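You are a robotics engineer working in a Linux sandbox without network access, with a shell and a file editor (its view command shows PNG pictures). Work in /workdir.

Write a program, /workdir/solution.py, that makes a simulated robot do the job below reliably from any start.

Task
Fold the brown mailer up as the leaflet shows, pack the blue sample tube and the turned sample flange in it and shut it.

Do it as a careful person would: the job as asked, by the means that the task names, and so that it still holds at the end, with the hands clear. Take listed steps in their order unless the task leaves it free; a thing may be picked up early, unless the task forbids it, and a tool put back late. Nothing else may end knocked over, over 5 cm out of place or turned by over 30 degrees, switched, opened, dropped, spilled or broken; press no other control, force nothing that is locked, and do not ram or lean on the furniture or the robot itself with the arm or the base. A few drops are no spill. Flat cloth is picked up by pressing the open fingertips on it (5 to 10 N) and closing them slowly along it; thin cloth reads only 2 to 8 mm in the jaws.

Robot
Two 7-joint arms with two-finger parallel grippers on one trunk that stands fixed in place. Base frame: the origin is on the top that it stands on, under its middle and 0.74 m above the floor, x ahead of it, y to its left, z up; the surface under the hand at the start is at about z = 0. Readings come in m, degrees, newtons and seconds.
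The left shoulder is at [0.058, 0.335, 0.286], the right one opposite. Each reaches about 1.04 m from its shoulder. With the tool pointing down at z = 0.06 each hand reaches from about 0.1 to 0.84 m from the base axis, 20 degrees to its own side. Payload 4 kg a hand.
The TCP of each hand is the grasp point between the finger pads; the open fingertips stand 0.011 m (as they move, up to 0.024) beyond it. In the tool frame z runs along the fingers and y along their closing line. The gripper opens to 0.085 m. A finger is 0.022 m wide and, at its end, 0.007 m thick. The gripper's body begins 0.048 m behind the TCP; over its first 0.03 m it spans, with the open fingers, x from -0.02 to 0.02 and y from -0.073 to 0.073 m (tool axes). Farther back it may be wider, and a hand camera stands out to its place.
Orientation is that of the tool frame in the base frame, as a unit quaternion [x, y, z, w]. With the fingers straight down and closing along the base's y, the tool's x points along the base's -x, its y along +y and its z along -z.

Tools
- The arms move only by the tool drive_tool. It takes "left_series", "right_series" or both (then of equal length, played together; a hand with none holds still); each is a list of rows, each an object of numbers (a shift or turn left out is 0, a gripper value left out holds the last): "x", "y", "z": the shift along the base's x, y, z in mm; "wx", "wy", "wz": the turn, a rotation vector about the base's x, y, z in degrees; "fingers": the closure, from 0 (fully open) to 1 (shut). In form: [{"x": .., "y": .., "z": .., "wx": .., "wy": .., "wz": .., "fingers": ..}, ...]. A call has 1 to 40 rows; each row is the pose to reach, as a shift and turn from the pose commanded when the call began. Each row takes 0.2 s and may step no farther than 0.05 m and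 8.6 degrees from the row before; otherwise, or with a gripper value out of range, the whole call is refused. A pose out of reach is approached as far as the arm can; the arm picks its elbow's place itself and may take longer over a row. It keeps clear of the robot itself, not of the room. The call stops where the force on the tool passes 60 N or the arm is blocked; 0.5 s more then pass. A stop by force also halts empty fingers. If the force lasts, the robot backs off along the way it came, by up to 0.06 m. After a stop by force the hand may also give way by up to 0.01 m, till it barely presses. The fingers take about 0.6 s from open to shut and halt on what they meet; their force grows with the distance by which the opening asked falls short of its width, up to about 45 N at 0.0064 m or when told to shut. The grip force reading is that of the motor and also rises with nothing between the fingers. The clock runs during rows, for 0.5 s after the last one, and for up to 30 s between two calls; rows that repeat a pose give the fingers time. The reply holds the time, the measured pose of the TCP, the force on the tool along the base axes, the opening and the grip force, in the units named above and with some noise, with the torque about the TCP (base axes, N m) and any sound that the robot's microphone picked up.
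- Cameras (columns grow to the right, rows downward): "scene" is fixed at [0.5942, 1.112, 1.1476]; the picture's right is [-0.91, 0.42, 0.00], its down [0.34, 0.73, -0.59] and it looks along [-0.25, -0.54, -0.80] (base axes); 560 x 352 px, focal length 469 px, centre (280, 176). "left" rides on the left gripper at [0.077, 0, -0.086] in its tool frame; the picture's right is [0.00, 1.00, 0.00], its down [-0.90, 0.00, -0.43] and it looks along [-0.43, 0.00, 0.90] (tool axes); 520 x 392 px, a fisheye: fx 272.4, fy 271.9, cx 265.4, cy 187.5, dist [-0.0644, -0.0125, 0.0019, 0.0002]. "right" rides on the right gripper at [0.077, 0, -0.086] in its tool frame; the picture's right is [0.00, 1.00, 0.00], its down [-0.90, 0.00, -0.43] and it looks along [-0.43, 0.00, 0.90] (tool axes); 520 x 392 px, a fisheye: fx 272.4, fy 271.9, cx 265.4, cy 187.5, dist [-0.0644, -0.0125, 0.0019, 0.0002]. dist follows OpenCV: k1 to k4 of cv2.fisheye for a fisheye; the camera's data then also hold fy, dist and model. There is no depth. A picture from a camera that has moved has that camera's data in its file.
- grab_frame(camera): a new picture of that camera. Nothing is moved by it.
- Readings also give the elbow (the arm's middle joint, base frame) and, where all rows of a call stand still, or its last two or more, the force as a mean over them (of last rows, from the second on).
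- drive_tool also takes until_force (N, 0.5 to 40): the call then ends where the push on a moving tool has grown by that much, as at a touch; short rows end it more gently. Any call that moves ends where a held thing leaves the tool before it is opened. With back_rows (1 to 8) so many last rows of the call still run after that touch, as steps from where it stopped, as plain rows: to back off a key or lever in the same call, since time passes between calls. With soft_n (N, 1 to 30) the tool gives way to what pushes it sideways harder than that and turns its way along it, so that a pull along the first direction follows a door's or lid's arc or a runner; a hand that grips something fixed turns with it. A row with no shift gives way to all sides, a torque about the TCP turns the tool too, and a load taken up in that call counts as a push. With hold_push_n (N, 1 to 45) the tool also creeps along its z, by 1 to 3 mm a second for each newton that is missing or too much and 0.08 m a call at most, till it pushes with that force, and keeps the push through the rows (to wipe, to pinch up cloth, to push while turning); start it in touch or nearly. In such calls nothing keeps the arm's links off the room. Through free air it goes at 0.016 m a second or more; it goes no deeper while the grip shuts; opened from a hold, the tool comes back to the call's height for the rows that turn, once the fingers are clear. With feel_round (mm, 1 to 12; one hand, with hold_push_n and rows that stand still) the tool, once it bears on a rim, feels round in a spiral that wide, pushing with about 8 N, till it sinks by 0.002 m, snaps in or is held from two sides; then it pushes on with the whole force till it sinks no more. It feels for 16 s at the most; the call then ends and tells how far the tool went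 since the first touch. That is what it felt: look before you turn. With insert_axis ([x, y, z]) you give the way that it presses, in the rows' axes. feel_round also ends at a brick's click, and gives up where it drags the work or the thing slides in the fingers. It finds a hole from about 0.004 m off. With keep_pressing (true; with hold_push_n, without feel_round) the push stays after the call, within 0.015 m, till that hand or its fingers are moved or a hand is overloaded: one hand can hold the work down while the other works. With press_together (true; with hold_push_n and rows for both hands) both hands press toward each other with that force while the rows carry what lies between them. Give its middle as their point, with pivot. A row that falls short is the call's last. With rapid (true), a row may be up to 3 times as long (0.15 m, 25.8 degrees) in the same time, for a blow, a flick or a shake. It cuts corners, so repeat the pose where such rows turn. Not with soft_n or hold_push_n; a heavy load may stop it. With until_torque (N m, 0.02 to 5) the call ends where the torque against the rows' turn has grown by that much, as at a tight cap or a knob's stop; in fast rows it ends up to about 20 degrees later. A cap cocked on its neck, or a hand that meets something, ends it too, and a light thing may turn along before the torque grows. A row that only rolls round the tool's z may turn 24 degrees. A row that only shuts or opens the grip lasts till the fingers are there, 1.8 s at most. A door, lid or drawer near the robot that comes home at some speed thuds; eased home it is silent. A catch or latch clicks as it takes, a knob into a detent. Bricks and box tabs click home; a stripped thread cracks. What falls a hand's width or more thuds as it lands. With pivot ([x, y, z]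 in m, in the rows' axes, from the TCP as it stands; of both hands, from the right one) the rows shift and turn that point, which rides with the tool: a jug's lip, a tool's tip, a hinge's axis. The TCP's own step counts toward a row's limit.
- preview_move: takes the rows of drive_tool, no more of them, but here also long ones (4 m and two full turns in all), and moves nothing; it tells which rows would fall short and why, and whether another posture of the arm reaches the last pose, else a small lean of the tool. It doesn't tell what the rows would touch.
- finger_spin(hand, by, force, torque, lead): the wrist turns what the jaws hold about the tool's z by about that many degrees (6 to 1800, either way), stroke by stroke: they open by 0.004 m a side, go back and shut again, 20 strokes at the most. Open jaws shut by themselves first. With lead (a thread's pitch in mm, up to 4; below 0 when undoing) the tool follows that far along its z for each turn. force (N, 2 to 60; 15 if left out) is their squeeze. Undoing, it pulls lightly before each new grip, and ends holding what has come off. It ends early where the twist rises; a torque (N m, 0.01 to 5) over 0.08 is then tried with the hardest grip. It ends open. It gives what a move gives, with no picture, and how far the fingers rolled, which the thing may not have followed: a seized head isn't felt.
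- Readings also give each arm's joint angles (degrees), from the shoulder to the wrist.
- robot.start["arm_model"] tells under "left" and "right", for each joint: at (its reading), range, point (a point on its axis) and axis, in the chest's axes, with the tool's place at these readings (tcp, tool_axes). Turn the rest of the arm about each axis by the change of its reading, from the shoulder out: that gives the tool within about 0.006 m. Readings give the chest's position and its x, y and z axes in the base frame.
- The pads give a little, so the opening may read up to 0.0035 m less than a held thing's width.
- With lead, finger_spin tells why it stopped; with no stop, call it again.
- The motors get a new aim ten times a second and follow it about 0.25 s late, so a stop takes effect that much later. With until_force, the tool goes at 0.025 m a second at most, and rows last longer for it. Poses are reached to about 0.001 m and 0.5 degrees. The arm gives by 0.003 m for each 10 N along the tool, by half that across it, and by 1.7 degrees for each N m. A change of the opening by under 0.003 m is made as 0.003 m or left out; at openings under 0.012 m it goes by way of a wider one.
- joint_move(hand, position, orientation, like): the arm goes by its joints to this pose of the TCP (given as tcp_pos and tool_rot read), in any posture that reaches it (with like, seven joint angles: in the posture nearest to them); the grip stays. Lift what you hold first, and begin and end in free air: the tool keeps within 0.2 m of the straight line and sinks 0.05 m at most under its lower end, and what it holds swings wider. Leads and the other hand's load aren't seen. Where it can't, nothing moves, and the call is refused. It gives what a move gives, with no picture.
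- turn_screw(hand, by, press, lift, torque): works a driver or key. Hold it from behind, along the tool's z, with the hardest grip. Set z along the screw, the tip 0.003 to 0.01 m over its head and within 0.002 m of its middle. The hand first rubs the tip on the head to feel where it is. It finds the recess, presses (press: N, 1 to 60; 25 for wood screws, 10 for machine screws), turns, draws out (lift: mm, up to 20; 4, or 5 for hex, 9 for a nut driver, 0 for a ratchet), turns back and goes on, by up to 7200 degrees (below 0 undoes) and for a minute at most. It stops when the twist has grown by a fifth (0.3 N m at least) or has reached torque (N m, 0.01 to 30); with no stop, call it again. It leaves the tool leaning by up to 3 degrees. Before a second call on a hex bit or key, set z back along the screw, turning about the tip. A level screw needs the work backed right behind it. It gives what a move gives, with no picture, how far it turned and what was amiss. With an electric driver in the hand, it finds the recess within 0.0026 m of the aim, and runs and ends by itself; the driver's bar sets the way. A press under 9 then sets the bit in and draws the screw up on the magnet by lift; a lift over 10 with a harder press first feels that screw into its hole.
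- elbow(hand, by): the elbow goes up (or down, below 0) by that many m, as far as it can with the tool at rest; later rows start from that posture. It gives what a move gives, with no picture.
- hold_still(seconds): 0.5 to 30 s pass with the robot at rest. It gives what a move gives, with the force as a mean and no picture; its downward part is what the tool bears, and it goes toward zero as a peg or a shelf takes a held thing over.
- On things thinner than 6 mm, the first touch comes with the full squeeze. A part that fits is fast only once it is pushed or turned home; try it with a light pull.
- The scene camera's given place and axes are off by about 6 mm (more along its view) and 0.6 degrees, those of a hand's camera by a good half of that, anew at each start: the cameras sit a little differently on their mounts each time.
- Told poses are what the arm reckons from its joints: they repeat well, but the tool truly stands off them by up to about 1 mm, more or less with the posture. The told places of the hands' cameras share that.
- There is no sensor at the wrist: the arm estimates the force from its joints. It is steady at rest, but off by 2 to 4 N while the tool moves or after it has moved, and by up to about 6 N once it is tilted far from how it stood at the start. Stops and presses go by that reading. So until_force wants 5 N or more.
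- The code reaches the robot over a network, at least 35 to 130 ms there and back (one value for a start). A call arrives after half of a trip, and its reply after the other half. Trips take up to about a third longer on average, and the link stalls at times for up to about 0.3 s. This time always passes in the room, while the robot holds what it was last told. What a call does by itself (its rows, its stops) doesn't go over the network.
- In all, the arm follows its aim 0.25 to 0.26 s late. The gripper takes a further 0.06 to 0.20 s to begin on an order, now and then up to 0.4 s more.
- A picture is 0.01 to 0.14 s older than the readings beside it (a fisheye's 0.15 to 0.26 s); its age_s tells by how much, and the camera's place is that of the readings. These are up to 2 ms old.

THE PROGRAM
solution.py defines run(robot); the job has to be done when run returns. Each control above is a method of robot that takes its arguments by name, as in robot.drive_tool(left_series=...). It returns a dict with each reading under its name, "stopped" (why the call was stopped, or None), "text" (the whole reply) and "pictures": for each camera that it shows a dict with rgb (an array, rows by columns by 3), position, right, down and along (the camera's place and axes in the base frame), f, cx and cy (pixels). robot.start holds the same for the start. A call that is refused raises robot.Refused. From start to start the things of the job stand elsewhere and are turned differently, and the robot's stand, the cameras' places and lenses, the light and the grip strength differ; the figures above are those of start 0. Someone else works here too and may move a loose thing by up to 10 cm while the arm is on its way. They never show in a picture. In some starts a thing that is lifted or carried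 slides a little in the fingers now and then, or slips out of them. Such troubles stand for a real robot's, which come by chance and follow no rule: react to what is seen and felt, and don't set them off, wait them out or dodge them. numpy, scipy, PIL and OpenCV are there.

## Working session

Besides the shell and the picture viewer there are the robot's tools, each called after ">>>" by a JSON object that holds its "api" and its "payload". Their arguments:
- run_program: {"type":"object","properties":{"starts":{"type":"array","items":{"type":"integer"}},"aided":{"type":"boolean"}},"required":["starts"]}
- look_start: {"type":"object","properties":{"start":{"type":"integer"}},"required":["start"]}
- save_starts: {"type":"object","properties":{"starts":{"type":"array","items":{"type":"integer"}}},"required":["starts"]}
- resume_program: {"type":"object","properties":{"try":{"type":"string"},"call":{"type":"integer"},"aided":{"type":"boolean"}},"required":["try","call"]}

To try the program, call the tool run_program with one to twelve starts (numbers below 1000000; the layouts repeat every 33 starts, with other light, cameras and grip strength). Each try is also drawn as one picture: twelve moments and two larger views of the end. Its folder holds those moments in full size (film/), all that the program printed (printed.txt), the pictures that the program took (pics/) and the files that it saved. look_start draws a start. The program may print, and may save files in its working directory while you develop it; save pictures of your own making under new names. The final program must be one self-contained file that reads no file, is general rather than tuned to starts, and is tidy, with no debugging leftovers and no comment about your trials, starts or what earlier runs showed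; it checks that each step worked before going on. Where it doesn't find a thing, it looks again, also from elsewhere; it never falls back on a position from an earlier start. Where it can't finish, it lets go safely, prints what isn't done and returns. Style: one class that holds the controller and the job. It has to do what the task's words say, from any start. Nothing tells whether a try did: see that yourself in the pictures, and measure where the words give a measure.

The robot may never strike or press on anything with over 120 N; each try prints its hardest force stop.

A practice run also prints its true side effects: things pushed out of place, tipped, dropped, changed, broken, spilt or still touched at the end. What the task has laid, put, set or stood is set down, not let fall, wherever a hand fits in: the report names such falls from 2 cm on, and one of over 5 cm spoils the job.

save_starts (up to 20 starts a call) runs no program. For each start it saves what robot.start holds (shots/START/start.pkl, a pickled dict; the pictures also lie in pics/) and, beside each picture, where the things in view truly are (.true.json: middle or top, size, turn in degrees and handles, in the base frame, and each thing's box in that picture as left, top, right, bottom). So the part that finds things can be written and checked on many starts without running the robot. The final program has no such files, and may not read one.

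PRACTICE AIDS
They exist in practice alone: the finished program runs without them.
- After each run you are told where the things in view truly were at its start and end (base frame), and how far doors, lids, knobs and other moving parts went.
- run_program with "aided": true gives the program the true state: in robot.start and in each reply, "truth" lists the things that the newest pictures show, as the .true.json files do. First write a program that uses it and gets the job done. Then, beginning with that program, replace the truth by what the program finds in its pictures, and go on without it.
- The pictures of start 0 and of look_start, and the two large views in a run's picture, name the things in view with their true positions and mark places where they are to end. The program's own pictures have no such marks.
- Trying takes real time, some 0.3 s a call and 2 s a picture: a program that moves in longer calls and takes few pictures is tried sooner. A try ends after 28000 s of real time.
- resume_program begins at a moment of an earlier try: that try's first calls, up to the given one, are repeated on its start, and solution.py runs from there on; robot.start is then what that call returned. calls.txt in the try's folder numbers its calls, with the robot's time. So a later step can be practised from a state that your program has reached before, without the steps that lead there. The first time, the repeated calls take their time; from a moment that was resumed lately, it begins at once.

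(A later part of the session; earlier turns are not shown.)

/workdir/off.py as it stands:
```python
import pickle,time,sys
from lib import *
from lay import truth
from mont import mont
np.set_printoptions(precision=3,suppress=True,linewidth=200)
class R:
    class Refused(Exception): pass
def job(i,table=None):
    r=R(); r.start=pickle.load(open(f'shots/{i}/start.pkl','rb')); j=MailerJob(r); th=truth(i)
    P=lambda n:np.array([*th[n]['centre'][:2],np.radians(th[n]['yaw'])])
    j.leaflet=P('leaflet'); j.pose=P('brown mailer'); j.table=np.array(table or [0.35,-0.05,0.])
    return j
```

```bash
cd /workdir; cat dev.py xr.py x.py rec.py
```

```text
import pickle, time
np.set_printoptions(precision=3,suppress=True,linewidth=200)
SHORT={'front wall':'front','back wall':'back','lid':'lid','tuck flap':'tuck','left front ear':'front ear-','right front ear':'front ear+','left back ear':'back ear-','right back ear':'back ear+','left outer wall':'outer-','left wall top':'top-','left inner wall':'inner-','right outer wall':'outer+','right wall top':'top+','right inner wall':'inner+','left lid wing':'wing-','right lid wing':'wing+'}
ABBR=lambda k:''.join(w[0] for w in k.rstrip('+-').split())+(k[-1] if k[-1] in '+-' else '') if k not in('tuck','lid') else k
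L=lambda v:','.join(str(int(x)) for x in np.round(v))
class Dev(MailerJob):
    def __init__(s,robot,table=(0.35,-0.05,0.)):
        if 'arm_model' not in robot.start:
            robot.start['arm_model']=ARM_MODEL
        if 'pictures' not in robot.start or not all(h in robot.start['pictures'] for h in HANDS):
            robot.start['pictures']={h:robot.grab_frame(camera=h)['pictures'][h] for h in HANDS}
        super().__init__(robot); s.th={}; s.note(robot.start); s.table=np.array(table); s.ncall=0; s.trace=False; s.said=[]
        for h in HANDS: s.gap[h]=min(OPEN,max(0,s.opening(h)))
    def note(s,rep):
        for t in rep.get('truth') or []: s.th[t['name']]=t
    def call(s,control,**kw):
        r=super().call(control,**kw); s.note(r); s.ncall+=1
        with open('log.txt','a') as f:
            f.write(f"{s.ncall} {control} t{r['clock']} {[ (k,len(v)) for k,v in kw.items() if k.endswith('series')]} stop={r['stopped']}\n")
            for h in HANDS:
                if (h+'_series' in kw or h==s.holder) and 'brown mailer' in s.th:
                    P=s.tpose('brown mailer'); p,R=s.measured(h); B=spin(P[2])
                    f.write(f"    {h[0]} tip {L(local(P,p+R[:,2]*tip_reach(max(0,s.opening(h)))/1000)*1000)} z{L(R[:,2]@B*100)} F{L(s.force(h)@B)} op{s.opening(h):.1f} ff{r[h+'_finger_force']:.0f} q{L(r[h+'_joint angles'])}\n")
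            if 'brown mailer' in s.th: f.write('    '+s.state()+'\n')
        extra=[l for l in r['text'].splitlines() if any(w in l.lower() for w in('click','thud','sound','crack','stopped')) and 'stops so far' not in l]
        if extra: s.log('   !!',' | '.join(extra)[:160])
        return r
    def tpose(s,n): t=s.th[n]; return np.array([*t['centre'][:2],np.radians(t['yaw'])])
    def angles(s): return {v:s.th['brown mailer '+k]['now'] for k,v in SHORT.items() if 'brown mailer '+k in s.th}
    def sync(s):
        s.pose=s.tpose('brown mailer')
        if 'leaflet' in s.th: s.leaflet=s.tpose('leaflet')
    def state(s):
        m=s.th['brown mailer']
        return f"[{m['centre'][0]:.3f} {m['centre'][1]:.3f} {m['centre'][2]:.3f} {m['yaw']} t{m.get('tilt')}] "+' '.join(f"{ABBR(k)}={v:.0f}" for k,v in s.angles().items() if abs(v)>=2 or k[:3] in('out','top','inn') and s.trace)
    def tip(s,h):
        p,R=s.measured(h); return local(s.pose,p+R[:,2]*tip_reach(max(0,s.opening(h)))/1000)*1000
    def say(s,h,txt=''):
        now=s.state().split(); new=[w for w in now if w not in s.said]; s.said=now
        s.log('     ',txt,L(s.tip(h)),'op%.0f'%s.opening(h),'F',L(s.force(h)@spin(s.pose[2])),'H%.0f'%s.force(OTHER[h])[2],' '.join(new))
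    def snap(s,cam='scene'):
        r=s.robot.grab_frame(camera=cam); s.note(r); s.ncall+=1; return r['pictures'][cam]
ARM_MODEL={'left': {'at': [7.13, 23.69, -30.42, 92.24, 12.74, 67.53, 139.65], 'range': [[-175.0, 175.0], [-126.0, 126.0], [-175.0, 175.0], [2.0, 145.0], [-175.0, 175.0], [-117.0, 117.0], [-175.0, 175.0]], 'point': [[0.06, 0.33, -0.1283], [0.0607, 0.3353, 0.0], [0.1453, 0.3312, 0.1927], [0.2256, 0.3156, 0.3866], [0.3688, 0.1859, 0.3083], [0.4434, 0.1224, 0.2678], [0.4433, 0.1223, 0.1004]], 'axis': [[0.0, 0.0, -1.0], [0.1241, 0.9923, 0.0], [0.3987, -0.0499, 0.9157], [0.5671, 0.7981, -0.2034], [0.7046, -0.598, -0.382], [0.6472, 0.7623, 0.0003], [0.0004, 0.0001, -1.0]], 'slides': [False, False, False, False, False, False, False], 'tcp': [0.4434, 0.1223, -0.0417], 'tool_axes': [[-1.0, -0.0004, -0.0004], [-0.0004, 1.0, 0.0001], [0.0004, 0.0001, -1.0]]}, 'right': {'at': [121.11, -31.62, 74.22, 100.91, 30.32, 88.72, 129.78], 'range': [[-175.0, 175.0], [-126.0, 126.0], [-175.0, 175.0], [2.0, 145.0], [-175.0, 175.0], [-117.0, 117.0], [-175.0, 175.0]], 'point': [[0.06, -0.33, -0.1283], [0.0646, -0.3272, 0.0], [0.1271, -0.4184, 0.1792], [0.1799, -0.5092, 0.3616], [0.3091, -0.3456, 0.3604], [0.3768, -0.2641, 0.3581], [0.3768, -0.2639, 0.1907]], 'axis': [[0.0, 0.0, 1.0], [-0.8561, -0.5167, 0.0], [-0.2709, 0.4488, -0.8516], [-0.6563, 0.5611, 0.5045], [-0.6402, -0.7679, 0.0212], [-0.7681, 0.6403, -0.0003], [-0.001, -0.0007, 1.0]], 'slides': [False, False, False, False, False, False, False], 'tcp': [0.377, -0.2638, 0.0486], 'tool_axes': [[-1.0, 0.0006, -0.001], [0.0006, 1.0, 0.0007], [0.001, 0.0007, -1.0]]}}
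def _setup(s,i,holding=None):
    s.table=np.array(TABLES[i%33]); s.clutter=np.maximum(np.linalg.norm(TABLE_CELLS-[0.19,0.56,0],axis=-1)-0.04,0)
    s.leaflet=np.array(LEAFLETS[i%33]); s.snap('scene'); s.items={k:s.tpose(n) for k,n in NAMES.items() if n in s.th}
    s.sync(); s.shape.update(s.angles())
Dev.setup=_setup
TABLES=[[0.384, 0.224, -0.775], [0.347, -0.153, 0.003], [0.355, 0.032, -0.012], [0.343, -0.255, 0.017], [0.338, 0.147, -0.014], [0.377, 0.157, -0.768], [0.432, 0.217, -0.79], [0.352, 0.185, -0.024], [0.443, 0.211, -0.775], [0.428, 0.195, -0.785], [0.427, 0.218, -0.773], [0.305, 0.095, 0.017], [0.411, 0.207, -0.797], [0.29, 0.185, 0.0], [0.372, 0.174, -0.789], [0.352, -0.155, 0.002], [0.348, -0.056, -0.002], [0.361, 0.05, 0.0], [0.342, 0.145, -0.799], [0.365, 0.131, -0.778], [0.357, -0.06, -0.002], [0.354, 0.238, -0.001], [0.347, 0.203, -0.795], [0.305, 0.288, -0.003], [0.349, 0.159, -0.008], [0.369, 0.257, -0.856], [0.35, 0.045, -0.001], [0.43, 0.207, -0.774], [0.351, 0.141, -0.779], [0.338, 0.17, 0.0], [0.37, 0.219, -0.792], [0.355, 0.2, -0.78], [0.425, 0.201, -0.785]]
LEAFLETS=[[0.466, 0.038, -2.478], [0.565, -0.238, -1.71], [0.585, 0.046, -1.571], [0.544, -0.367, -1.553], [0.519, 0.226, -1.414], [0.455, 0.012, -2.513], [0.573, 0.048, -2.478], [0.557, 0.105, -1.745], [0.522, 0.038, -2.548], [0.474, 0.02, -2.601], [0.638, 0.164, -2.094], [0.481, 0.181, -1.466], [0.603, 0.093, -2.269], [0.528, 0.255, -1.588], [0.554, 0.056, -2.531], [0.544, -0.269, -1.658], [0.524, -0.037, -1.518], [0.554, -0.062, -1.763], [0.531, 0.041, -2.391], [0.42, -0.088, -2.321], [0.579, -0.062, -1.518], [0.569, 0.25, -1.571], [0.471, 0.03, -2.234], [0.485, 0.178, -1.484], [0.569, 0.15, -1.571], [0.52, 0.047, -2.356], [0.581, 0.068, -1.553], [0.593, 0.103, -2.234], [0.585, 0.055, -2.391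], [0.583, 0.262, -1.518], [0.634, 0.189, -2.409], [0.495, 0.041, -2.304], [0.595, 0.081, -2.217]]
def _locate(s,creases=()):
    s.tag='locate %d '%s.ncall+','.join(creases); V=[]
    for _ in range(2): V+=s.look(placed(s.pose,card_points(s.shape,20,False)),V)
    if creases:
        F=panel_frames(s.shape); V+=s.look(placed(s.pose,np.vstack([panel_points(n,15,False)@F[n][0].T+F[n][1] for n in creases])/1000),V)
    s.grab('scene'); s.tag=None
    old=s.pose.copy(); s.sync(); s.shape={**s.shape,**s.angles()}; d=s.pose-old
    s.log('  at',L(np.r_[d[:2]@spin(old[2])[:2,:2]*1000,np.degrees(wrap(d[2]))]),s.changes())
Dev.locate=_locate
def _log(s,*a):
    with open('steps.txt','a') as f: print(s.ncall,f"t{s.reading['clock']:.0f}",*a,file=f)
Dev.log=_log
def _changes(s):
    a=s.angles(); old=s.__dict__.setdefault('told',{}); new={k:v for k,v in a.items() if abs(v-old.get(k,0))>=4}; old.update(new)
    return ' '.join(f"{ABBR(k)}={v:.0f}" for k,v in new.items())
Dev.changes=_changes
def _glance(s,hand):
    s.tag='glance'; s.grab(hand); s.tag=None
    d=s.tpose('brown mailer')-s.pose
    if np.linalg.norm(d[:2])>0.006: raise Failed('the mailer has moved '+L(d[:2]*1000))
Dev.glance=_glance
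def _stroke(s,hand,keys):
    if not s.trace or len(keys)<4: return MailerJob.stroke(s,hand,keys)
    drive=s.drive; n=[0,0]
    def one(ways,**o):
        if len(ways)>1 or n[1]: return drive(ways,**o)
        for h,w in ways.items():
            for g in w:
                n[1]=1; ok=drive({h:[g]},**o); n[0]+=1; n[1]=0
                s.say(h,f"k{n[0]}{np.round(local(s.pose,g[0]+g[1][:,2]*tip_reach(g[2])/1000)*1000).astype(int).tolist()}".replace(' ',''))
                if not ok: return False
        return True
    s.drive=one
    try: MailerJob.stroke(s,hand,keys)
    finally: del s.drive
Dev.stroke=_stroke
NAMES={'tube':'blue sample tube','flange':'turned sample flange'}
def _refind(s,name,near,views=()):
    s.tag='refind '+name; msg=''
    try:
        MailerJob.refind(s,name,near,views); d=s.items[name]-s.tpose(NAMES[name]); msg=L(np.r_[d[:2]*1000,np.degrees(wrap(2*d[2]))/2*(name=='tube')])
    except Failed: msg='LOST'
    s.tag=None; s.log('  refind',name,msg); s.items[name]=s.tpose(NAMES[name])
Dev.refind=_refind
def _push(s,h,k,i,w,t): s.log('push' if i is not None else 'rub',h,L(k.tip),len(w),w[-1]); return MailerJob.push(s,h,k,i,w,t)
def _lead(s,w): s.log('lead',w[-1]); return MailerJob.lead(s,w)
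def _transfer(s,n,h,k,a,t): s.log('transfer',n,h,L(k.rot[:,2]*100),a,t); return MailerJob.transfer(s,n,h,k,a,t)
def _perform(s,f,w,k,h):
    s.log(f.name.upper(),w,s.pose,'slack %.3f'%s.fold_slack(f,s.pose[None])[0][0],'k',L(k[0].tip),'hold',L(h.tip),L(h.rot[:,0]*100),L(h.rot[:,2]*100)); return MailerJob.perform(s,f,w,k,h)
Dev.push,Dev.lead,Dev.transfer,Dev.perform=_push,_lead,_transfer,_perform
def _attempt(s,action,*a):
    try: action(*a); return True
    except Failed as e:
        s.log('TROUBLE',e,s.reading['stopped']); s.back_off(); return False
Dev.attempt=_attempt
def _view(s,camera,picture):
    n=s.__dict__['nview']=s.__dict__.get('nview',0)+1
    rec={'camera':camera,'picture':{**picture,'rgb':cv2.imencode('.png',picture['rgb'])[1]},'reading':{k:v for k,v in s.reading.items() if k not in('pictures','truth','text','arm_model')},'gap':dict(s.gap),'truth':dict(s.th),'tag':s.__dict__.get('tag'),'pose':s.pose,'shape':dict(s.shape),'call':s.ncall,'items':dict(s.items)}
    pickle.dump(rec,open(f'view{n:03d}.pkl','wb'))
    return MailerJob.view(s,camera,picture)
Dev.view=_view
def _grab(s,camera): return s.view(camera,s.snap(camera))
Dev.grab=_grab
import os,resource,traceback
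def resume(robot,i,trace=True):
    j=Dev(robot); j.setup(i); j.trace=trace; return j
def one(j,fold):
    (slack,),(choice,)=j.fold_slack(fold,j.pose[None]); print(fold.name,'slack %.3f'%slack)
    j.attempt(j.perform,fold,*choice); j.snap(); j.sync(); j.shape.update(j.angles()); print(j.state())
def go(robot,i,first,last,trace=True):
    j=resume(robot,i,trace); makers=j.fold_makers(); folds=[]; flat=dict.fromkeys(FOLDED,0.)
    for m in makers: folds.append(m(folds[-1].shapes[-1] if folds else flat))
    j.chart(folds)
    try:
        for n in range(first,min(last,14)): j.make_fold(n,makers[n])
        if last>14:
            j.bring(14,j.lid_fold(j.shape))
            for name in ITEM_SIZES: j.pack(name)
            j.items={}; j.make_fold(14,j.lid_fold)
    except Failed as e: j.log('GAVE UP',e)
    j.snap(); j.log('END',j.state())
def run(robot):
    j=Dev(robot); j.tag='survey'; j.trace=True
    try: j.work(); j.log('DONE',j.state())
    except Failed as e: j.log('FAILED',e,j.state())
    except Exception: j.log('CRASH',traceback.format_exc())
from off import *
import glob,json
TAB=json.load(open('tables.json'))
class Rec:
    def __init__(s,folder):
        s.folder=folder; s.i=int(folder.split('start')[1].strip('/'))%33
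        r=R(); r.start=pickle.load(open(f'shots/{s.i}/start.pkl','rb')); s.j=MailerJob(r)
        s.recs=[pickle.load(open(f,'rb')) for f in sorted(glob.glob(folder+'/view*.pkl'))]
        s.j.table=np.array(TAB[str(s.i)])
    def view(s,k):
        r=s.recs[k]; j=s.j; j.reading=r['reading']; j.gap=r['gap']
        v=j.view(r['camera'],{**r['picture'],'rgb':cv2.imdecode(r['picture']['rgb'],1)}); v['rec']=r; return v
    def views(s,tag=None): return [s.view(k) for k,r in enumerate(s.recs) if tag is None or r['tag']==tag]
def tpose(th,n): t=th[n]; return np.array([*t['centre'][:2],np.radians(t['yaw'])])
SHORT={'front wall':'front','back wall':'back','lid':'lid','tuck flap':'tuck','left front ear':'front ear-','right front ear':'front ear+','left back ear':'back ear-','right back ear':'back ear+','left outer wall':'outer-','left wall top':'top-','left inner wall':'inner-','right outer wall':'outer+','right wall top':'top+','right inner wall':'inner+','left lid wing':'wing-','right lid wing':'wing+'}
def tshape(th): return {v:th['brown mailer '+k]['now'] for k,v in SHORT.items() if 'brown mailer '+k in th}
def bgr(v): return np.ascontiguousarray(v['rgb'][...,::-1])
```

```bash
cd /workdir; cat src/e_plan.py
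```

```text
    # ---- Where to do a fold

    def usable_holds(self, fold):
        """For each stroke of a fold: the holds that keep clear of it and of the card, with their slack.

        A hand that has to press hard does so best upright.
        """
        if id(fold) not in self.hold_lists:
            cloud = np.vstack([card_points(shape, 8) for shape in fold.shapes] + [UP[None]])
            card = cKDTree(cloud[cloud[:, 2] > 0.012])
            radii = hand_balls(0)[1]
            holders = np.array([key_balls(raised(hold, 0))[0] for hold in fold.holds])
            room = np.min([card.query(holders + height * UP)[0] - radii for height in (0, 0.03, 0.07)], 0) + 0.008
            room = room[:, 9 * (fold.holds[0].tip[2] > 2 * CARD):].min(-1)
            room = np.minimum(room, [0.02 - 0.0009 * fold.force * np.hypot(*hold.rot[:2, 2]) for hold in fold.holds])
            lists = []
            for keys in fold.strokes:
                gaps = np.min([ball_gap(key_balls(key)[0], radii, holders, radii) for key in keys], 0) - 0.008
                lists.append([(hold, clear + 0.01) for hold, clear in zip(fold.holds, np.minimum(room, gaps)) if clear > 0.002])
            self.hold_lists[id(fold)] = (fold, lists)
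        return self.hold_lists[id(fold)][1]

    def card_slack(self, poses, shapes):
        """Clearance of the mailer in some shapes, at many poses. Flat card passes under the trunk."""
        cloud = np.vstack([card_points(shape, 30, filled=False) for shape in shapes])
        cloud = cloud[np.unique(np.round(cloud / 0.025), axis=0, return_index=True)[1]]
        floor = np.array([[x, y, 0] for x in (-0.1, 0.1) for y in (-0.06, 0.06)])
        slack = self.table_margin(placed(poses, floor)).min(-1) - 0.01
        for part in np.array_split(np.flatnonzero(slack > -0.03), 1 + len(poses) // 3000):
            points = placed(poses[part], cloud)
            slack[part] = np.minimum(slack[part], self.room_distance(points).min(-1))
            if (cloud[:, 2] > 0.004).any():
                slack[part] = np.minimum(slack[part], self.trunk_distance(points[:, cloud[:, 2] > 0.004]).min(-1))
        return slack

    @staticmethod
    def footprint(shapes, keys=()):
        """A search tree of the places, in the mailer's frame, where card or fingers come near the table."""
        cloud = np.vstack([card_points(shape, 15) for shape in shapes] + [key_balls(key)[0] for key in keys])
        return cKDTree(cloud[cloud[:, 2] < 0.045, :2])

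    def item_slack(self, poses, footprint, items=None):
        """Clearance of a footprint from the things to pack, at many poses of the mailer."""
        slack = np.ones(len(poses))
        for name, pose in (self.items if items is None else items).items():
            half, radius = ITEM_SIZES[name]
            for point in placed(pose, np.outer([-half, 0, half], [1, 0, 0])):
                offset = np.einsum("ni,nij->nj", point - poses * [1, 1, 0], spin(poses[:, 2]))
                slack = np.minimum(slack, footprint.query(offset[:, :2])[0] - radius - 0.01)
        return slack

    def fold_slack(self, fold, poses, enough=0.03):
        """For each pose of the mailer: the best slack for a fold and the (hand, keys, hold) that give it."""
        base = self.card_slack(poses, fold.shapes)
        best, choice = np.zeros(len(poses)), np.full(len(poses), None)
        for keys, holds in zip(fold.strokes, self.usable_holds(fold)):
            for worker in HANDS:
                live = np.flatnonzero(np.minimum(base, enough) > best + 0.002)
                slack, roll, trail = base[live], None, []
                for index, key in enumerate(keys):
                    if not len(live):
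                        break
                    position, rot = tool_pose(poses[live], key)
                    angles, room, balls, radii = self.reach(worker, position, rot, key.gap)
                    if key.then == "touch":
                        room = np.minimum(room, self.table_margin(position) - 0.015)
                    if roll is not None:
                        room[np.abs(angles[:, 5] - roll) > np.pi] = -1
                    if index % 3 == 1 or key.then:
                        trail.append(balls[:, 8:].astype(np.float32))
                    keep = np.minimum(slack, room) > best[live]
                    live, slack, roll = live[keep], np.minimum(slack, room)[keep], angles[keep, 5]
                    trail = [part[keep] for part in trail]
                for hold, clear in holds:
                    todo = np.flatnonzero(np.minimum(np.minimum(slack, clear), enough) > best[live] + 0.002)
                    if not len(todo):
                        continue
                    room = np.minimum(slack[todo], clear)
                    for key in (withdrawn(hold, 65) if hold.then == "grip" else raised(hold, 70), hold):
                        position, rot = tool_pose(poses[live[todo]], key)
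                        _, more, balls, radii = self.reach(OTHER[worker], position, rot, key.gap)
                        stretch = np.linalg.norm((position - self.shoulder[OTHER[worker]])[:, :2], axis=1)
                        more = np.minimum(more, 0.3 * (0.98 - 0.005 * fold.force - stretch))  # a long arm is soft
                        keep = np.minimum(room, more) > best[live[todo]]
                        todo, room, balls = todo[keep], np.minimum(room, more)[keep], balls[keep].astype(np.float32)
                    for part in trail:
                        room = np.minimum(room, ball_gap(part[todo], radii[8:], balls[:, 8:], radii[8:]) - 0.008)
                    for index, value in zip(live[todo], room):
                        if value > best[index]:
                            best[index], choice[index] = value, (worker, keys, hold)
        return best, choice

    def handle_slack(self, hand, key, poses):
        return np.minimum(*(self.reach(hand, *tool_pose(poses, k), k.gap)[1] for k in (key, withdrawn(key, 65))))

    def cell(self, poses):
        """Indices of the grid poses nearest to some poses."""
        where = np.round(local(self.table, poses * [1, 1, 0])[..., :2] / GRID_STEP).astype(int)
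        turn_index = np.round(poses[..., 2] / (2 * np.pi) * GRID[2]).astype(int)
        return np.ravel_multi_index((where[..., 0] + GRID[0] // 2, where[..., 1] + GRID[1] // 2, turn_index),
                                    GRID, mode=("clip", "clip", "wrap"))

    def chart(self, folds):
        """For a grid of mailer poses, find how much slack each fold has and where the mailer can be led."""
        cells = np.indices(GRID).reshape(3, -1).T
        self.grid = placed(self.table, (cells - np.array(GRID) // 2) * [GRID_STEP, GRID_STEP, 0])
        self.grid[:, 2] = cells[:, 2] * 2 * np.pi / GRID[2]
        edges = []
        for step in ((1, 0, 0), (0, 1, 0), (1, 1, 0), (1, -1, 0), (0, 0, 1)):
            target = np.ravel_multi_index((cells + step).T, GRID, mode=("clip", "clip", "wrap"))
            edges.append((np.arange(len(cells)), target, np.full(len(cells), 0.5 * np.linalg.norm(step))))
        self.edges = [np.concatenate(part) for part in zip(*edges)]
        held = np.zeros(len(self.grid), bool)
        near = self.card_slack(self.grid, [FOLDED]) > 0
        for key in self.wall_grips((40, -40), 0)[::3]:
            for hand in HANDS:
                todo = np.flatnonzero(near & ~held)
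                held[todo] = self.handle_slack(hand, key, self.grid[todo]) > 0.005
        near &= np.max([np.linalg.norm(self.grid[:, :2] - shoulder[:2], axis=1)
                        for shoulder in self.shoulder.values()], axis=0) < 0.95
        self.stages, self.push_ways = [], self.pushes()
        for fold in folds:
            slack, free = np.zeros(len(self.grid)), np.zeros(len(self.grid))
            slack[near] = self.fold_slack(fold, self.grid[near])[0]
            movable = held if self.stages else np.ones(len(self.grid), bool)
            free[movable] = self.card_slack(self.grid[movable], fold.shapes[:1])
            self.stages.append(Stage(slack, free, self.footprint(fold.shapes, fold.strokes[0]),
                                     self.footprint(fold.shapes[:1])))

    @staticmethod
    def risk(slack):
        """The cost, in seconds, of working with little slack."""
        return np.where(slack > 0.003, 80 * np.clip(1 - slack / 0.028, 0, 1) ** 2, np.inf)

    def plan(self, first, item_cost):
        """For each fold from the first on: the cost of the rest if it is done at a grid pose, the cost if
        the mailer may be moved before, and the next grid pose on that way."""
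        count, rest, policies = len(self.grid), 0.0, []
        for stage in self.stages[:first - 1 if first else None:-1]:
            here = rest + self.risk(stage.slack)
            live = np.flatnonzero(np.isfinite(here))
            here[live] += np.where(self.item_slack(self.grid[live], stage.busy) < 0.02, item_cost, 0)
            toll = np.where(stage.free > 0.008, np.where(stage.free > 0.025, 1.0, 4.0), np.inf)
            toll += 15 * (stage is self.stages[0])  # the flat blank has no handle and can only be pushed
            live = np.flatnonzero(np.isfinite(toll))
            toll[live] += np.where(self.item_slack(self.grid[live], stage.covered) < 0.012, item_cost / 10, 0)
            start, end, weight = self.edges
            weight = np.r_[weight * (toll[start] + toll[end]) / 2, here + 1]
            start, end = np.r_[start, np.full(count, count)], np.r_[end, np.arange(count)]
            usable = np.isfinite(weight) & (start != end)
            graph = sparse.csr_matrix((weight[usable], (start[usable], end[usable])), (count + 1, count + 1))
            moved, onward = dijkstra(graph, False, count, return_predecessors=True)
            policies.insert(0, Policy(here, moved[:count] + REGRIP, onward[:count]))
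            rest = np.minimum(here, moved[:count] + REGRIP)
        return policies

    def lead_way(self, stage, policy, shape, start):
        """Mailer poses, close together, that lead from a pose to where a fold is best done."""
        nearby = np.unique(self.cell(start + np.mgrid[-2:3, -2:3, -2:3].reshape(3, -1).T * [0.025, 0.025, 0.15]))
        offsets = self.grid[nearby] - start
        offsets[:, 2] = 0.25 * wrap(offsets[:, 2])
        cost = policy.moved[nearby] + 150 * np.linalg.norm(offsets, axis=1)
        if not np.isfinite(cost.min()):
            raise Failed("there is no way to lead the mailer to where the next fold can be done")
        cells = [nearby[cost.argmin()]]
        while policy.onward[cells[-1]] < len(self.grid):
            cells.append(policy.onward[cells[-1]])
        corners = np.vstack([start, self.grid[cells]])

        def slack(poses):
            return np.minimum(self.card_slack(poses, [shape]), self.item_slack(poses, stage.covered))

        room, way, index = slack(corners), [start[None]], 0
        while index < len(corners) - 1:
            for goal in range(len(corners) - 1, index, -1):
                poses = between(way[-1][-1], corners[goal])
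                if goal == index + 1 or (np.isfinite(policy.moved[self.cell(poses[3:])]).all() and
                                         slack(poses).min() >= min(room[index:goal + 1].min(), 0.02) - 0.002):
                    break
            way.append(poses[1:])
            index = goal
        return np.vstack(way)

    # ---- Moving the mailer

    def lead(self, way):
        """Slide the mailer along a way by its front wall, changing grips where needed."""
        while len(way) > 1:
            options = []
            for order, key in enumerate(self.wall_grips((40, -40), 0)):
                for hand in HANDS:
                    roll = self.joints(hand, *tool_pose(way, key))[0][:, 5]
                    slack = self.handle_slack(hand, key, way)
                    good = np.cumprod((slack > 0) & (np.abs(np.diff(roll, prepend=roll[0])) < 1)).sum()
                    if good > 1:
                        options.append((good + 100 * min(slack[:good].min(), 0.02) - 0.02 * order, good, hand, key))
            if not options:
                raise Failed("no hand can lead the mailer on")
            _, good, hand, key = max(options, key=lambda option: option[0])
            self.approach(hand, [withdrawn(key, 65), key], way[:good])
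            self.take_hold(hand, key)
            goals = tool_pose(way[np.r_[2:good:2, good - 1]], key._replace(gap=0))
            if not self.drive({hand: [(position, rot, 0, 0.03) for position, rot in zip(*goals)]}):
                raise Failed("the mailer is stuck")
            self.pose, way = way[good - 1], way[good - 1:]
            self.let_go(key)

    @staticmethod
    def pushes():
        """Ways to move the flat blank, as (keys, direction, steps of the blank, steps of the hand).

        Pushed square at an edge, it slides in the way that costs the least friction work. Rubbed on
        top, it follows the fingertips half way, since they grip it no better than the table does.
        """
        edges = [((x, -121.5), 90, 76, (-20, 0, 20) if x == 0 else (0,)) for x in (-50, 0, 50)]
        edges.append(((0, 293), -90, 76, (-20, 0, 20)))
        for side in (1, -1):
            inward = 90 + 90 * side
            edges += [((side * 235, 0), inward, 52, (-15, 15)), ((side * 145, 190), inward, 22, (0,)),
                      ((side * 154.5, -84), inward, 20, (0,)), ((side * 204, -54), 90 + 2.3 * side, 40, (0,)),
                      ((side * 204, 54), -90 - 2.3 * side, 40, (0,)), ((side * 154.5, 84), inward, 20, (0,)),
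                      ((side * 86.5, 258), inward, 8, (0,)), ((side * 122, 218.8), -90 - 19.6 * side, 22, (0,)),
                      ((side * 142, -110.2), 90 + 29.8 * side, 8, (0,))]
        support, pushes = card_points({}, 15)[:, :2], []
        for point, inward, gap, offsets in edges:
            normal, along = heading(inward), heading(inward + 90)
            keys = [Key((*(point - 11 * normal), 0), attitude(camera * normal), gap) for camera in (1, -1)]
            for offset in offsets:
                contact = (point + offset * along) / 1000
                swing = (support - contact) @ [[0, 1], [-1, 0]]
                drift, rate = optimize.fmin(
                    lambda twist: np.linalg.norm(normal + twist[0] * along + twist[1] * swing, axis=1).sum(),
                    (0.1, 0.5), disp=False)
                step = 0.02 * np.r_[normal + drift * along - rate * contact @ [[0, 1], [-1, 0]], rate]
                step[:2] = spin(step[2] / 2)[:2, :2] @ step[:2]
                steps = [np.zeros(3)]
                for _ in range(11):
                    steps.append(composed(steps[-1], step))
                pushes.append((keys, normal, np.array(steps), np.array(steps)))
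        for middle, length in (((0, 0), 6), ((0, 190), 6), ((150, 0), 4), ((-150, 0), 4)):
            for direction in range(0, 360, 45):
                steps = np.outer(0.018 * np.arange(length), [*heading(direction), 0])
                keys = [Key((*(middle - 500 * steps[-1, :2]), CARD), attitude(heading(camera), lean * heading(camera)))
                        for lean in (0, 20) for camera in range(0, 360, 90)]
                pushes.append((keys, None, steps, 2 * steps))
        return pushes

    def possible_pushes(self, starts):
        """Every push that a hand can make from some poses, as (start's index, cost, whether a thing to
        pack is in its way, push)."""
        found = {}
        for number, (keys, inward, steps, hand_steps) in enumerate(self.push_ways):
            ways, tracks = composed(starts[:, None], steps), composed(starts[:, None], hand_steps)
            card = self.card_slack(ways.reshape(-1, 3), [{}]).reshape(len(starts), -1)
            items = self.item_slack(ways.reshape(-1, 3), self.stages[0].covered).reshape(len(starts), -1)
            for key, hand in ((key, hand) for key in keys for hand in HANDS):
                position, rot = tool_pose(tracks, key)
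                if self.joints(hand, position[:, 0], rot[:, 0])[1].max() < 0.015:
                    continue
                angles, slack, balls, radii = self.reach(hand, position, rot, key.gap)
                slack = np.minimum(slack, self.table_margin(position) - 0.04)
                slack[:, 0] -= 0.012
                good = ((slack > 0.003) & (card >= np.minimum(card[:, :1] - 0.001, 0.025))
                        & (np.abs(angles[..., 5] - angles[:, :1, 5]) < 2.5))
                blocked = np.maximum.accumulate((items < np.minimum(items[:, :1] - 0.001, 0.025))
                                                | ((self.item_distance(balls) - radii).min(-1) < 0.025), axis=1)
                cost = REGRIP + np.arange(len(steps)) + 300 * np.maximum(0.025 - np.minimum.accumulate(slack, axis=1), 0)
                for row, step in np.argwhere(np.cumprod(good, axis=1)[:, 1:]) + [0, 1]:
                    if cost[row, step] < found.get((number, row, step), (0, np.inf))[1]:
                        found[number, row, step] = (row, cost[row, step], blocked[row, step], Push(
                            hand, key, inward, ways[row, :step + 1], tracks[row, :step + 1]))
        return list(found.values())

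    def push_plan(self, fold, policy):
        """A good series of pushes toward a pose for the first fold that leaves room for error."""
        waiting, seen, best = [(0.0, 0.0, False, self.pose, [])], set(), (np.inf, [])
        for rounds in range(30):
            beam = []
            waiting.sort(key=lambda state: -state[0])
            while waiting and len(beam) < 24:
                state = waiting.pop()
                place = tuple(np.round(state[3] / [0.025, 0.025, 0.15]))
                if place not in seen and state[0] + 0.4 * state[1] + 10 < best[0]:
                    seen.add(place)
                    beam.append(state)
            if not beam or (best[1] and rounds > len(best[1]) + 1):
                break
            moves = self.possible_pushes(np.array([state[3] for state in beam]))
            states = [(beam[row][1] + cost + ITEM_COST * (blocked and not beam[row][2]), blocked or beam[row][2],
                       push.way[-1], beam[row][4] + [push]) for row, cost, blocked, push in moves]
            if not states:
                continue
            costs, ends = np.array([state[0] for state in states]), np.array([state[2] for state in states])
            error = np.array([0.014 + 0.0012 * len(move[3].way) for move in moves])[:, None, None]
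            around = self.cell(ends[:, None] + np.r_[np.zeros((1, 3)), np.eye(3), -np.eye(3)] * error * [1, 1, 4])
            moved = policy.moved[around[:, 0]]
            done = costs + np.minimum(policy.here[around], moved[:, None] + 120).mean(1)
            tried = np.argsort(done)[:40]
            done = done[tried] + self.risk(self.fold_slack(fold, ends[tried])[0]) / 2
            if done.min() < best[0]:
                best = (done.min(), states[tried[done.argmin()]][3])
            waiting += [(0.6 * state[0] + rest, *state) for state, rest in zip(states, moved) if np.isfinite(rest)]
        return best[1]

    def push(self, hand, key, inward, way, track):
        """Move the flat blank along a way, with the fingertips on the table at its edge or on top of it."""
        start = key if inward is None else key._replace(tip=key.tip - np.r_[14 * inward, 0])
        self.approach(hand, [raised(start, 50), key], track)
        self.glance(hand)
        if inward is None:
            self.bear_on(hand, key, 14)
        else:
            self.stroke(hand, [start._replace(pace=10, then="touch")])
        height = self.aim[hand][0][2] + 0.0005 * (inward is not None)
        goals = [(np.r_[position[:2], height], rot, key.gap, 0.02) for position, rot in zip(*tool_pose(track, key))]
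        if not self.drive({hand: goals}):
            raise Failed("the blank is stuck")
        self.pose = track[-1]
        self.stroke(hand, [raised(start, 3), raised(start, 60)._replace(pace=40)])
        self.pose = way[-1]

    def sweeps(self, index, policies, pose):
        """Where the mailer will probably be if a fold is done at a pose, as (poses, footprint) for all that follows."""
        swept = [(pose[None], self.stages[index].busy)]
        for stage, policy in zip(self.stages[index + 1:], policies[1:]):
            cells = [self.cell(pose)]
            if policy.moved[cells[0]] < policy.here[cells[0]]:
                while policy.onward[cells[-1]] < len(self.grid):
                    cells.append(policy.onward[cells[-1]])
                swept.append((self.grid[cells], stage.covered))
                pose = self.grid[cells[-1]]
            swept.append((pose[None], stage.busy))
        return swept

    def ready(self, fold, stage, policies, patience):
        """The (hand, keys, hold) for a fold if the mailer is best left where it is for it."""
        (slack,), (choice,) = self.fold_slack(fold, self.pose[None])
        cell = self.cell(self.pose)
        rest = min(policies[1].here[cell], policies[1].moved[cell], 1e4) if policies[1:] else 0.0
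        if self.item_slack(self.pose[None], stage.busy)[0] < 0.008:
            rest += ITEM_COST
        return choice if self.risk(slack) + rest < policies[0].moved[cell] + patience else None

    def bring(self, index, fold):
        """Move the mailer till a fold can be done; returns the working hand, its keys and the hold."""
        stage, flat, pushes = self.stages[index], index == 0, []
        if not flat:
            live = stage.slack > 0
            stage.slack[live] = np.maximum(self.fold_slack(fold, self.grid[live])[0], 1e-6)
        for attempt in range(28):
            policies = self.plan(index, ITEM_COST)
            choice = self.ready(fold, stage, policies, (8 if flat else 20) * attempt + 30 * flat)
            if choice:
                swept = [(self.pose[None], stage.busy)]
            elif flat:
                pushes = self.push_plan(fold, policies[0])
                if not pushes:
                    break
                swept = [(push.way, self.footprint([{}], [push.key])) for push in pushes]
            else:
                swept = [(self.lead_way(stage, policies[0], fold.shapes[0], self.pose), stage.covered)]
            blocking = [name for name in self.items if self.blocks(name, *swept[0])]
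            if blocking:
                self.attempt(self.put_aside, blocking[0], swept + self.sweeps(index, policies, swept[-1][0][-1]))
            elif choice:
                return choice
            else:
                self.attempt(*((self.push, *pushes[0]) if flat else (self.lead, swept[0][0])))
                self.locate()
        raise Failed(f"the mailer cannot be brought to where its {fold.name} can be folded")

    def blocks(self, name, poses, footprint):
        """Whether a thing to pack lies in the way of a footprint that goes through some poses."""
        slack = self.item_slack(poses, footprint, {name: self.items[name]})
        return slack.min() < 0.008 and (len(slack) == 1 or slack.min() < slack[0] - 0.001)
```

```bash
cd /workdir; cat src/f_items.py; ls runs | tail -8
```

```text
    # ---- The things to pack

    @staticmethod
    def item_grip(name, lean):
        """The key, in a thing's own frame, at which the fingers hold it across its middle."""
        rot = attitude((1, 0), (lean, 0))
        return Key(np.array([-0.18 * lean, 0, 2 + 11 * abs(rot[2, 0])]), rot, ITEM_WIDTHS[name], 10)

    def grip_slack(self, hand, name, key, poses, spare):
        """Slack for holding a thing at many poses, with the fingers some mm wider than it.

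        A thing may lie close to the trunk, so the safety margin round the arm may be used up for it.
        """
        position, rot = tool_pose(poses, key)
        positions = position + np.array([0.0, 0.07])[:, None, None] * UP
        rots = np.array([rot, rot])
        slack = self.reach(hand, positions, rots, key.gap + spare)[1]
        return np.minimum(self.joints(hand, positions, rots)[1], np.maximum(slack, 0.0075 + slack / 4)).min(0)

    def open_slack(self, name, key, poses, spare):
        """Clearance of the open hand at a thing from the standing card and from the other thing."""
        position, rot = tool_pose(poses, key)
        centres, radii = hand_balls(key.gap + spare)
        balls = position[:, None] + centres @ np.swapaxes(rot, -1, -2)
        return (self.near_distance(name, balls) - radii).min(-1) + 0.008

    def near_distance(self, name, points):
        """Distance of points from the standing card and from the thing that is not the named one."""
        cloud = np.vstack([placed(self.pose, card_points(self.shape, 6)), 9 * UP])
        others = {other: pose for other, pose in self.items.items() if other != name}
        return np.minimum(cKDTree(cloud[cloud[:, 2] > 0.008]).query(points)[0], self.item_distance(points, others))

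    def best_transfer(self, name, targets, costs):
        """(hand, key, pose as gripped, target) for taking a thing to one of some poses, or None."""
        turns = np.arange(0, 360, 180 if name == "tube" else 10)
        starts = self.items[name] + np.outer(np.radians(turns), UP)
        best = (np.inf, None)
        for lean in (0, 12, -12, 25, -25, 40, -40, 50, -50):
            key = self.item_grip(name, lean)
            room = self.open_slack(name, key, starts, SPARE)
            target_room = self.open_slack(name, key, targets, 8)
            for hand in HANDS:
                first = self.risk(np.minimum(self.grip_slack(hand, name, key, starts, SPARE), 2 * room + 0.008))
                last = self.risk(np.minimum(self.grip_slack(hand, name, key, targets, 8), 2 * target_room)) + costs
                cost = first.min() + last.min() + 0.5 * abs(lean)
                if cost < best[0]:
                    best = (cost, (hand, key, starts[first.argmin()], targets[last.argmin()]))
        return best[1]

    def transfer(self, name, hand, key, start, target):
        """Pick a thing up and set it down at a pose."""
        spare = key._replace(gap=key.gap + SPARE)
        self.approach(hand, [raised(spare, 70), spare], start[None], start)
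        if self.has_moved(name, start, self.grab(hand)):
            self.refind(name, start)
            raise Failed(f"the {name} is not where it was")
        self.travel(hand, *tool_pose(start, raised(spare, 35)), spare.gap)
        position, rot = tool_pose(start, key)
        self.drive({hand: [(*tool_pose(start, spare), spare.gap, 0.01), (position, rot, key.gap + 4, 0.006)]})
        self.move(hand, gap=key.gap - 8)
        half, radius = ITEM_SIZES[name]
        body = np.outer(np.linspace(-half, half, 5), [1, 0, 0]) + 0.01 * UP
        self.load = hand, (placed(start, body) - position) @ rot, np.full(5, radius)
        del self.items[name]
        try:
            self.move(hand, position + 0.012 * UP, pace=0.006)
            self.check_load(hand, name)
            self.move(hand, position + self.headroom(start) / 1000 * UP, pace=0.02)
            self.set_down(hand, name, key, target)
        except Failed:
            if not self.attempt_return(hand, name, key, start):
                self.load = None
                self.back_off()
                self.refind(name, np.r_[self.aim[hand][0][:2], start[2]])
            raise

    def attempt_return(self, hand, name, key, pose):
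        """Put a thing that is still in the fingers back where it was; False if it is not."""
        try:
            self.check_load(hand, name)
            self.set_down(hand, name, key, pose)
            return True
        except Failed:
            return False

    def check_load(self, hand, name):
        if abs(self.opening(hand) - ITEM_WIDTHS[name] + 1) > 5:
            raise Failed(f"the {name} is not in the fingers")

    def in_mailer(self, pose):
        return (np.abs(local(self.pose, pose * [1, 1, 0])[:2]) < [0.09, 0.055]).all()

    def headroom(self, pose):
        """How many mm a thing is lifted over a pose before it is carried."""
        return 85 if self.in_mailer(pose) else 30

    def set_down(self, hand, name, key, target):
        position, rot = tool_pose(target, key)
        position = position + self.in_mailer(target) * CARD / 1000 * UP
        self.approach(hand, [raised(key._replace(gap=self.gap[hand]), self.headroom(target)), key], target[None], target)
        self.check_load(hand, name)
        self.move(hand, position + 0.012 * UP, pace=0.015)
        self.check_load(hand, name)
        self.move(hand, position - 0.0015 * UP, pace=0.004)
        self.items[name], self.load = target, None
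        self.move(hand, gap=key.gap + 8)
        self.move(hand, self.aim[hand][0] + 0.09 * UP, pace=0.02)
        self.move(hand, gap=OPEN)
        self.refind(name, target)

    def free_spots(self, name, swept):
        """Poses on the table where a thing can wait, and the cost of each: less away from the mailer's way."""
        spots = self.grid.reshape(*GRID, 3)[:, :, ::3].reshape(-1, 3)
        middles = spots * [1, 1, 0]
        others = {other: pose for other, pose in self.items.items() if other != name}
        reach = sum(ITEM_SIZES[name])
        room = np.minimum.reduce([self.table_margin(middles), self.room_distance(middles) - 0.02,
                                  self.trunk_distance(middles) - 0.03, self.item_distance(middles, others) - 0.03]) - reach
        nearness = np.full(len(spots), np.inf)
        for poses, footprint in [(self.pose[None], self.footprint([self.shape]))] + swept:
            cloud = np.vstack(placed(poses, np.pad(footprint.data[::3], ((0, 0), (0, 1)))))
            distance = cKDTree(cloud).query(middles, distance_upper_bound=0.2)[0] - reach
            room = np.minimum(room, distance - 0.01) if nearness[0] == np.inf else room
            nearness = np.minimum(nearness, np.minimum(distance, 0.2))
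        good = (room > 0.03) & (nearness > min(0.04, nearness[room > 0.03].max(initial=0) - 0.01))
        costs = (60 * np.linalg.norm(spots[:, :2] - self.items[name][:2], axis=1)
                 + 400 * np.maximum(0.12 - nearness, 0) + 400 * np.maximum(0.08 - room, 0))
        return spots[good], costs[good]

    def put_aside(self, name, swept):
        """Set a thing down on a free spot of the table that the mailer will not come near."""
        choice = self.best_transfer(name, *self.free_spots(name, swept))
        if choice is None:
            raise Failed(f"no hand can take the {name} out of the way")
        self.transfer(name, *choice)

    def put_in(self, name):
        """Lay the tube aslant in one half of the mailer, or the flange beside it. A thing that no hand
        can take there is first laid where the other hand reaches it."""
        if name == "tube":
            places = np.array([(0.028 * side, 0, np.radians(slant + flip))
                               for side in (1, -1) for slant in (35, -35) for flip in (0, 180)])
        else:
            places = lattice((0.032, 0.024, 0), (0.004, 0.004, 1))
            places = np.vstack([places + np.pi / 2 * UP, places - np.pi / 2 * UP])
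        targets = composed(self.pose, places)
        half, radius = ITEM_SIZES[name]
        room = self.near_distance(name, placed(targets, np.outer([-half, 0, half], [1, 0, 0]) + 0.01 * UP)).min(-1) - radius
        choice = self.best_transfer(name, targets, self.risk(3 * room + 0.003))
        if choice is None:
            spots, costs = self.free_spots(name, [])
            choice = self.best_transfer(name, spots, costs + 400 * np.linalg.norm(spots[:, :2] - self.pose[:2], axis=1))
        if choice is None:
            raise Failed(f"no hand can take the {name} to the mailer")
        self.transfer(name, *choice)
057_start2
058_start0
058_start13
058_start17
058_start25
058_start28
058_start31
058_start5
```

```bash
cd /workdir/runs; for s in 0 5; do echo == $s; awk '/INNER WALL-/{c++} c==1' 058_start$s/steps.txt | awk '/SIDE WALL\+/{exit} {print}' | head -30 | cut -c1-200; done
```

```text
== 0
421 t722 INNER WALL- left [ 0.371  0.383 -1.745] slack 0.030 k -198,-2,124 hold 102,37,31 0,-98,-19 0,19,-98
430 t739       k1[-193,-2,72] -194,-3,73 op52 F 1,0,1 H7 [0.373 0.384 -102.0 b=83 fe-=87 fe+=83 be+=88 o-=52 i-=7 o+=0
431 t741       k2[-138,-2,72] -139,-3,73 op55 F 0,2,0 H7 be-=86 o-=72 t-=39 i-=8
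432 t742       k3[-112,-2,68] -112,-3,69 op55 F -1,1,1 H7 fe-=89 be-=89 o-=89 t-=44 i-=9
433 t745       k4[-93,-2,60] -93,-3,61 op58 F 0,1,2 H7 [0.372 -101.0 fe-=90 be-=90 be+=89 o-=90 t-=62 i-=14
434 t747       k5[-84,-2,52] -85,-2,53 op53 F 1,2,3 H7 t-=76 i-=19
435 t748       k6[-86,-2,44] -86,-2,45 op47 F 2,-1,6 H7 t-=82 i-=31
436 t749       k7[-88,-2,35] -87,-2,36 op41 F 2,1,2 H6 t1] b=84 t-=86 i-=46
437 t750       k8[-90,-2,23] -89,-3,24 op36 F 1,0,3 H6 0.003 t-=88 i-=60
438 t752       k9[-92,-2,13] -91,-3,14 op32 F 1,-1,4 H6 [0.373 -102.0 be+=88 t-=90 i-=67
439 t752       k10[-97,-2,12] -96,-3,13 op20 F 3,-2,3 H7 0.002 -101.0 fe-=89 be-=89 be+=89 o-=89 t-=79 i-=90
440 t754       k11[-100,-2,11] -100,-3,12 op10 F 2,-3,5 H7 0.383 t0] b=83 fe-=90 be-=90 o-=90 t-=70 i-=110
441 t756       k12[-100,-2,14] -100,-2,14 op80 F 0,0,0 H6 t-=73 i-=106
442 t757       k13[-100,-2,90] -100,-3,90 op80 F 0,0,1 H6 
443 t758       k14[-100,-2,85] -100,-2,85 op0 F 1,1,-1 H6 t-=74
444 t759       k15[-100,-2,70] -100,-3,70 op0 F -1,-1,1 H6 
445 t761    !! heard: click, click
445 t761       k16[-100,-2,54] -100,-2,66 op0 F 4,-6,31 H5 b=84 t-=83 i-=96
446 t762       k17[-100,-2,70] -100,-3,70 op0 F 0,-1,1 H6 0.004 t3] b=86 t-=84
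447 t763       k18[-100,-2,120] -100,-3,120 op0 F 0,-1,0 H7 0.005 t4] b=87
457 t779   at 0,2,-1 b=87 fe-=90 be-=90 o-=90 t-=84 i-=96
457 t779 lead [ 0.414  0.34  -4.538]
474 t816   at -2,1,0 
== 5
450 t769 INNER WALL- left [ 0.366  0.359 -2.269] slack 0.030 k -198,-2,124 hold 102,38,31 0,-100,3 0,-3,-100
460 t788       k1[-194,-2,72] -194,-2,72 op52 F 1,0,1 H10 0.359 -131.0 b=82 fe+=85 be+=89 o-=52 o+=0
461 t790       k2[-139,-2,72] -139,-2,72 op55 F 0,0,1 H10 o-=74 t-=33
462 t791       k3[-111,-2,68] -111,-2,68 op55 F -1,0,2 H9 [0.366 fe-=90 be-=90 o-=90 t-=39 i-=11
463 t793       k4[-93,-2,60] -94,-2,61 op58 F -1,-2,3 H9 [0.365 be+=90 t-=57 i-=19
464 t794       k5[-84,-2,52] -84,-1,53 op53 F 0,-1,3 H9 -130.0 t-=66 i-=31
465 t795       k6[-86,-2,44] -85,-2,44 op47 F 1,-1,2 H9 -131.0 t-=69 i-=48
466 t796       k7[-88,-2,35] -88,-1,35 op41 F 0,-2,3 H9 b=83 t-=70 i-=65
467 t798       k8[-90,-2,23] -89,-2,24 op36 F 2,1,2 H9 t1] t-=71 i-=80
468 t799       k9[-91,-2,13] -92,-2,14 op31 F 2,0,2 H9 i-=89
469 t801    !! stopped in row 2 (left hand): the held thing left the tool; the commanded pose is now the measured one
470 t802       k10[-97,-2,12] -96,-2,13 op18 F 2,0,0 H8 0.360 b=82 fe-=89 be-=89 be+=89 o-=89 t-=67 i-=104
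471 t803       k11[-100,-2,11] -100,-3,12 op10 F 0,-1,2 H8 t0] fe-=90 be-=90 o-=90 t-=68 i-=112
472 t805       k12[-100,-2,14] -100,-3,14 op81 F 2,0,-1 H8 fe-=89 be-=89 be+=90 o-=87 t-=54 i-=88
473 t807       k13[-100,-2,90] -101,-3,90 op80 F 0,-1,-1 H7 [0.370 -133.0 fe-=88 be-=86 be+=87 o-=54 t-=39 i-=61 o+=1 t+=0
474 t808       k14[-100,-2,85] -100,-2,86 op0 F -1,-1,0 H7 o-=46 t-=41 i-=63
475 t809       k15[-100,-2,70] -100,-2,70 op0 F 1,-1,1 H7 t-=45 i-=73
476 t810       k16[-100,-2,54] -102,-2,68 op0 F 3,-5,30 H6 be-=81 o-=44 t-=40 i-=79
477 t812       k17[-100,-2,70] -100,-2,70 op0 F -1,0,1 H7 be-=86 o-=47 i-=78
478 t813       k18[-100,-2,120] -100,-2,121 op0 F 1,-1,-1 H7 t-=39 i-=61
491 t829   at -3,3,-3 b=82 o-=48 t-=39 i-=61
```

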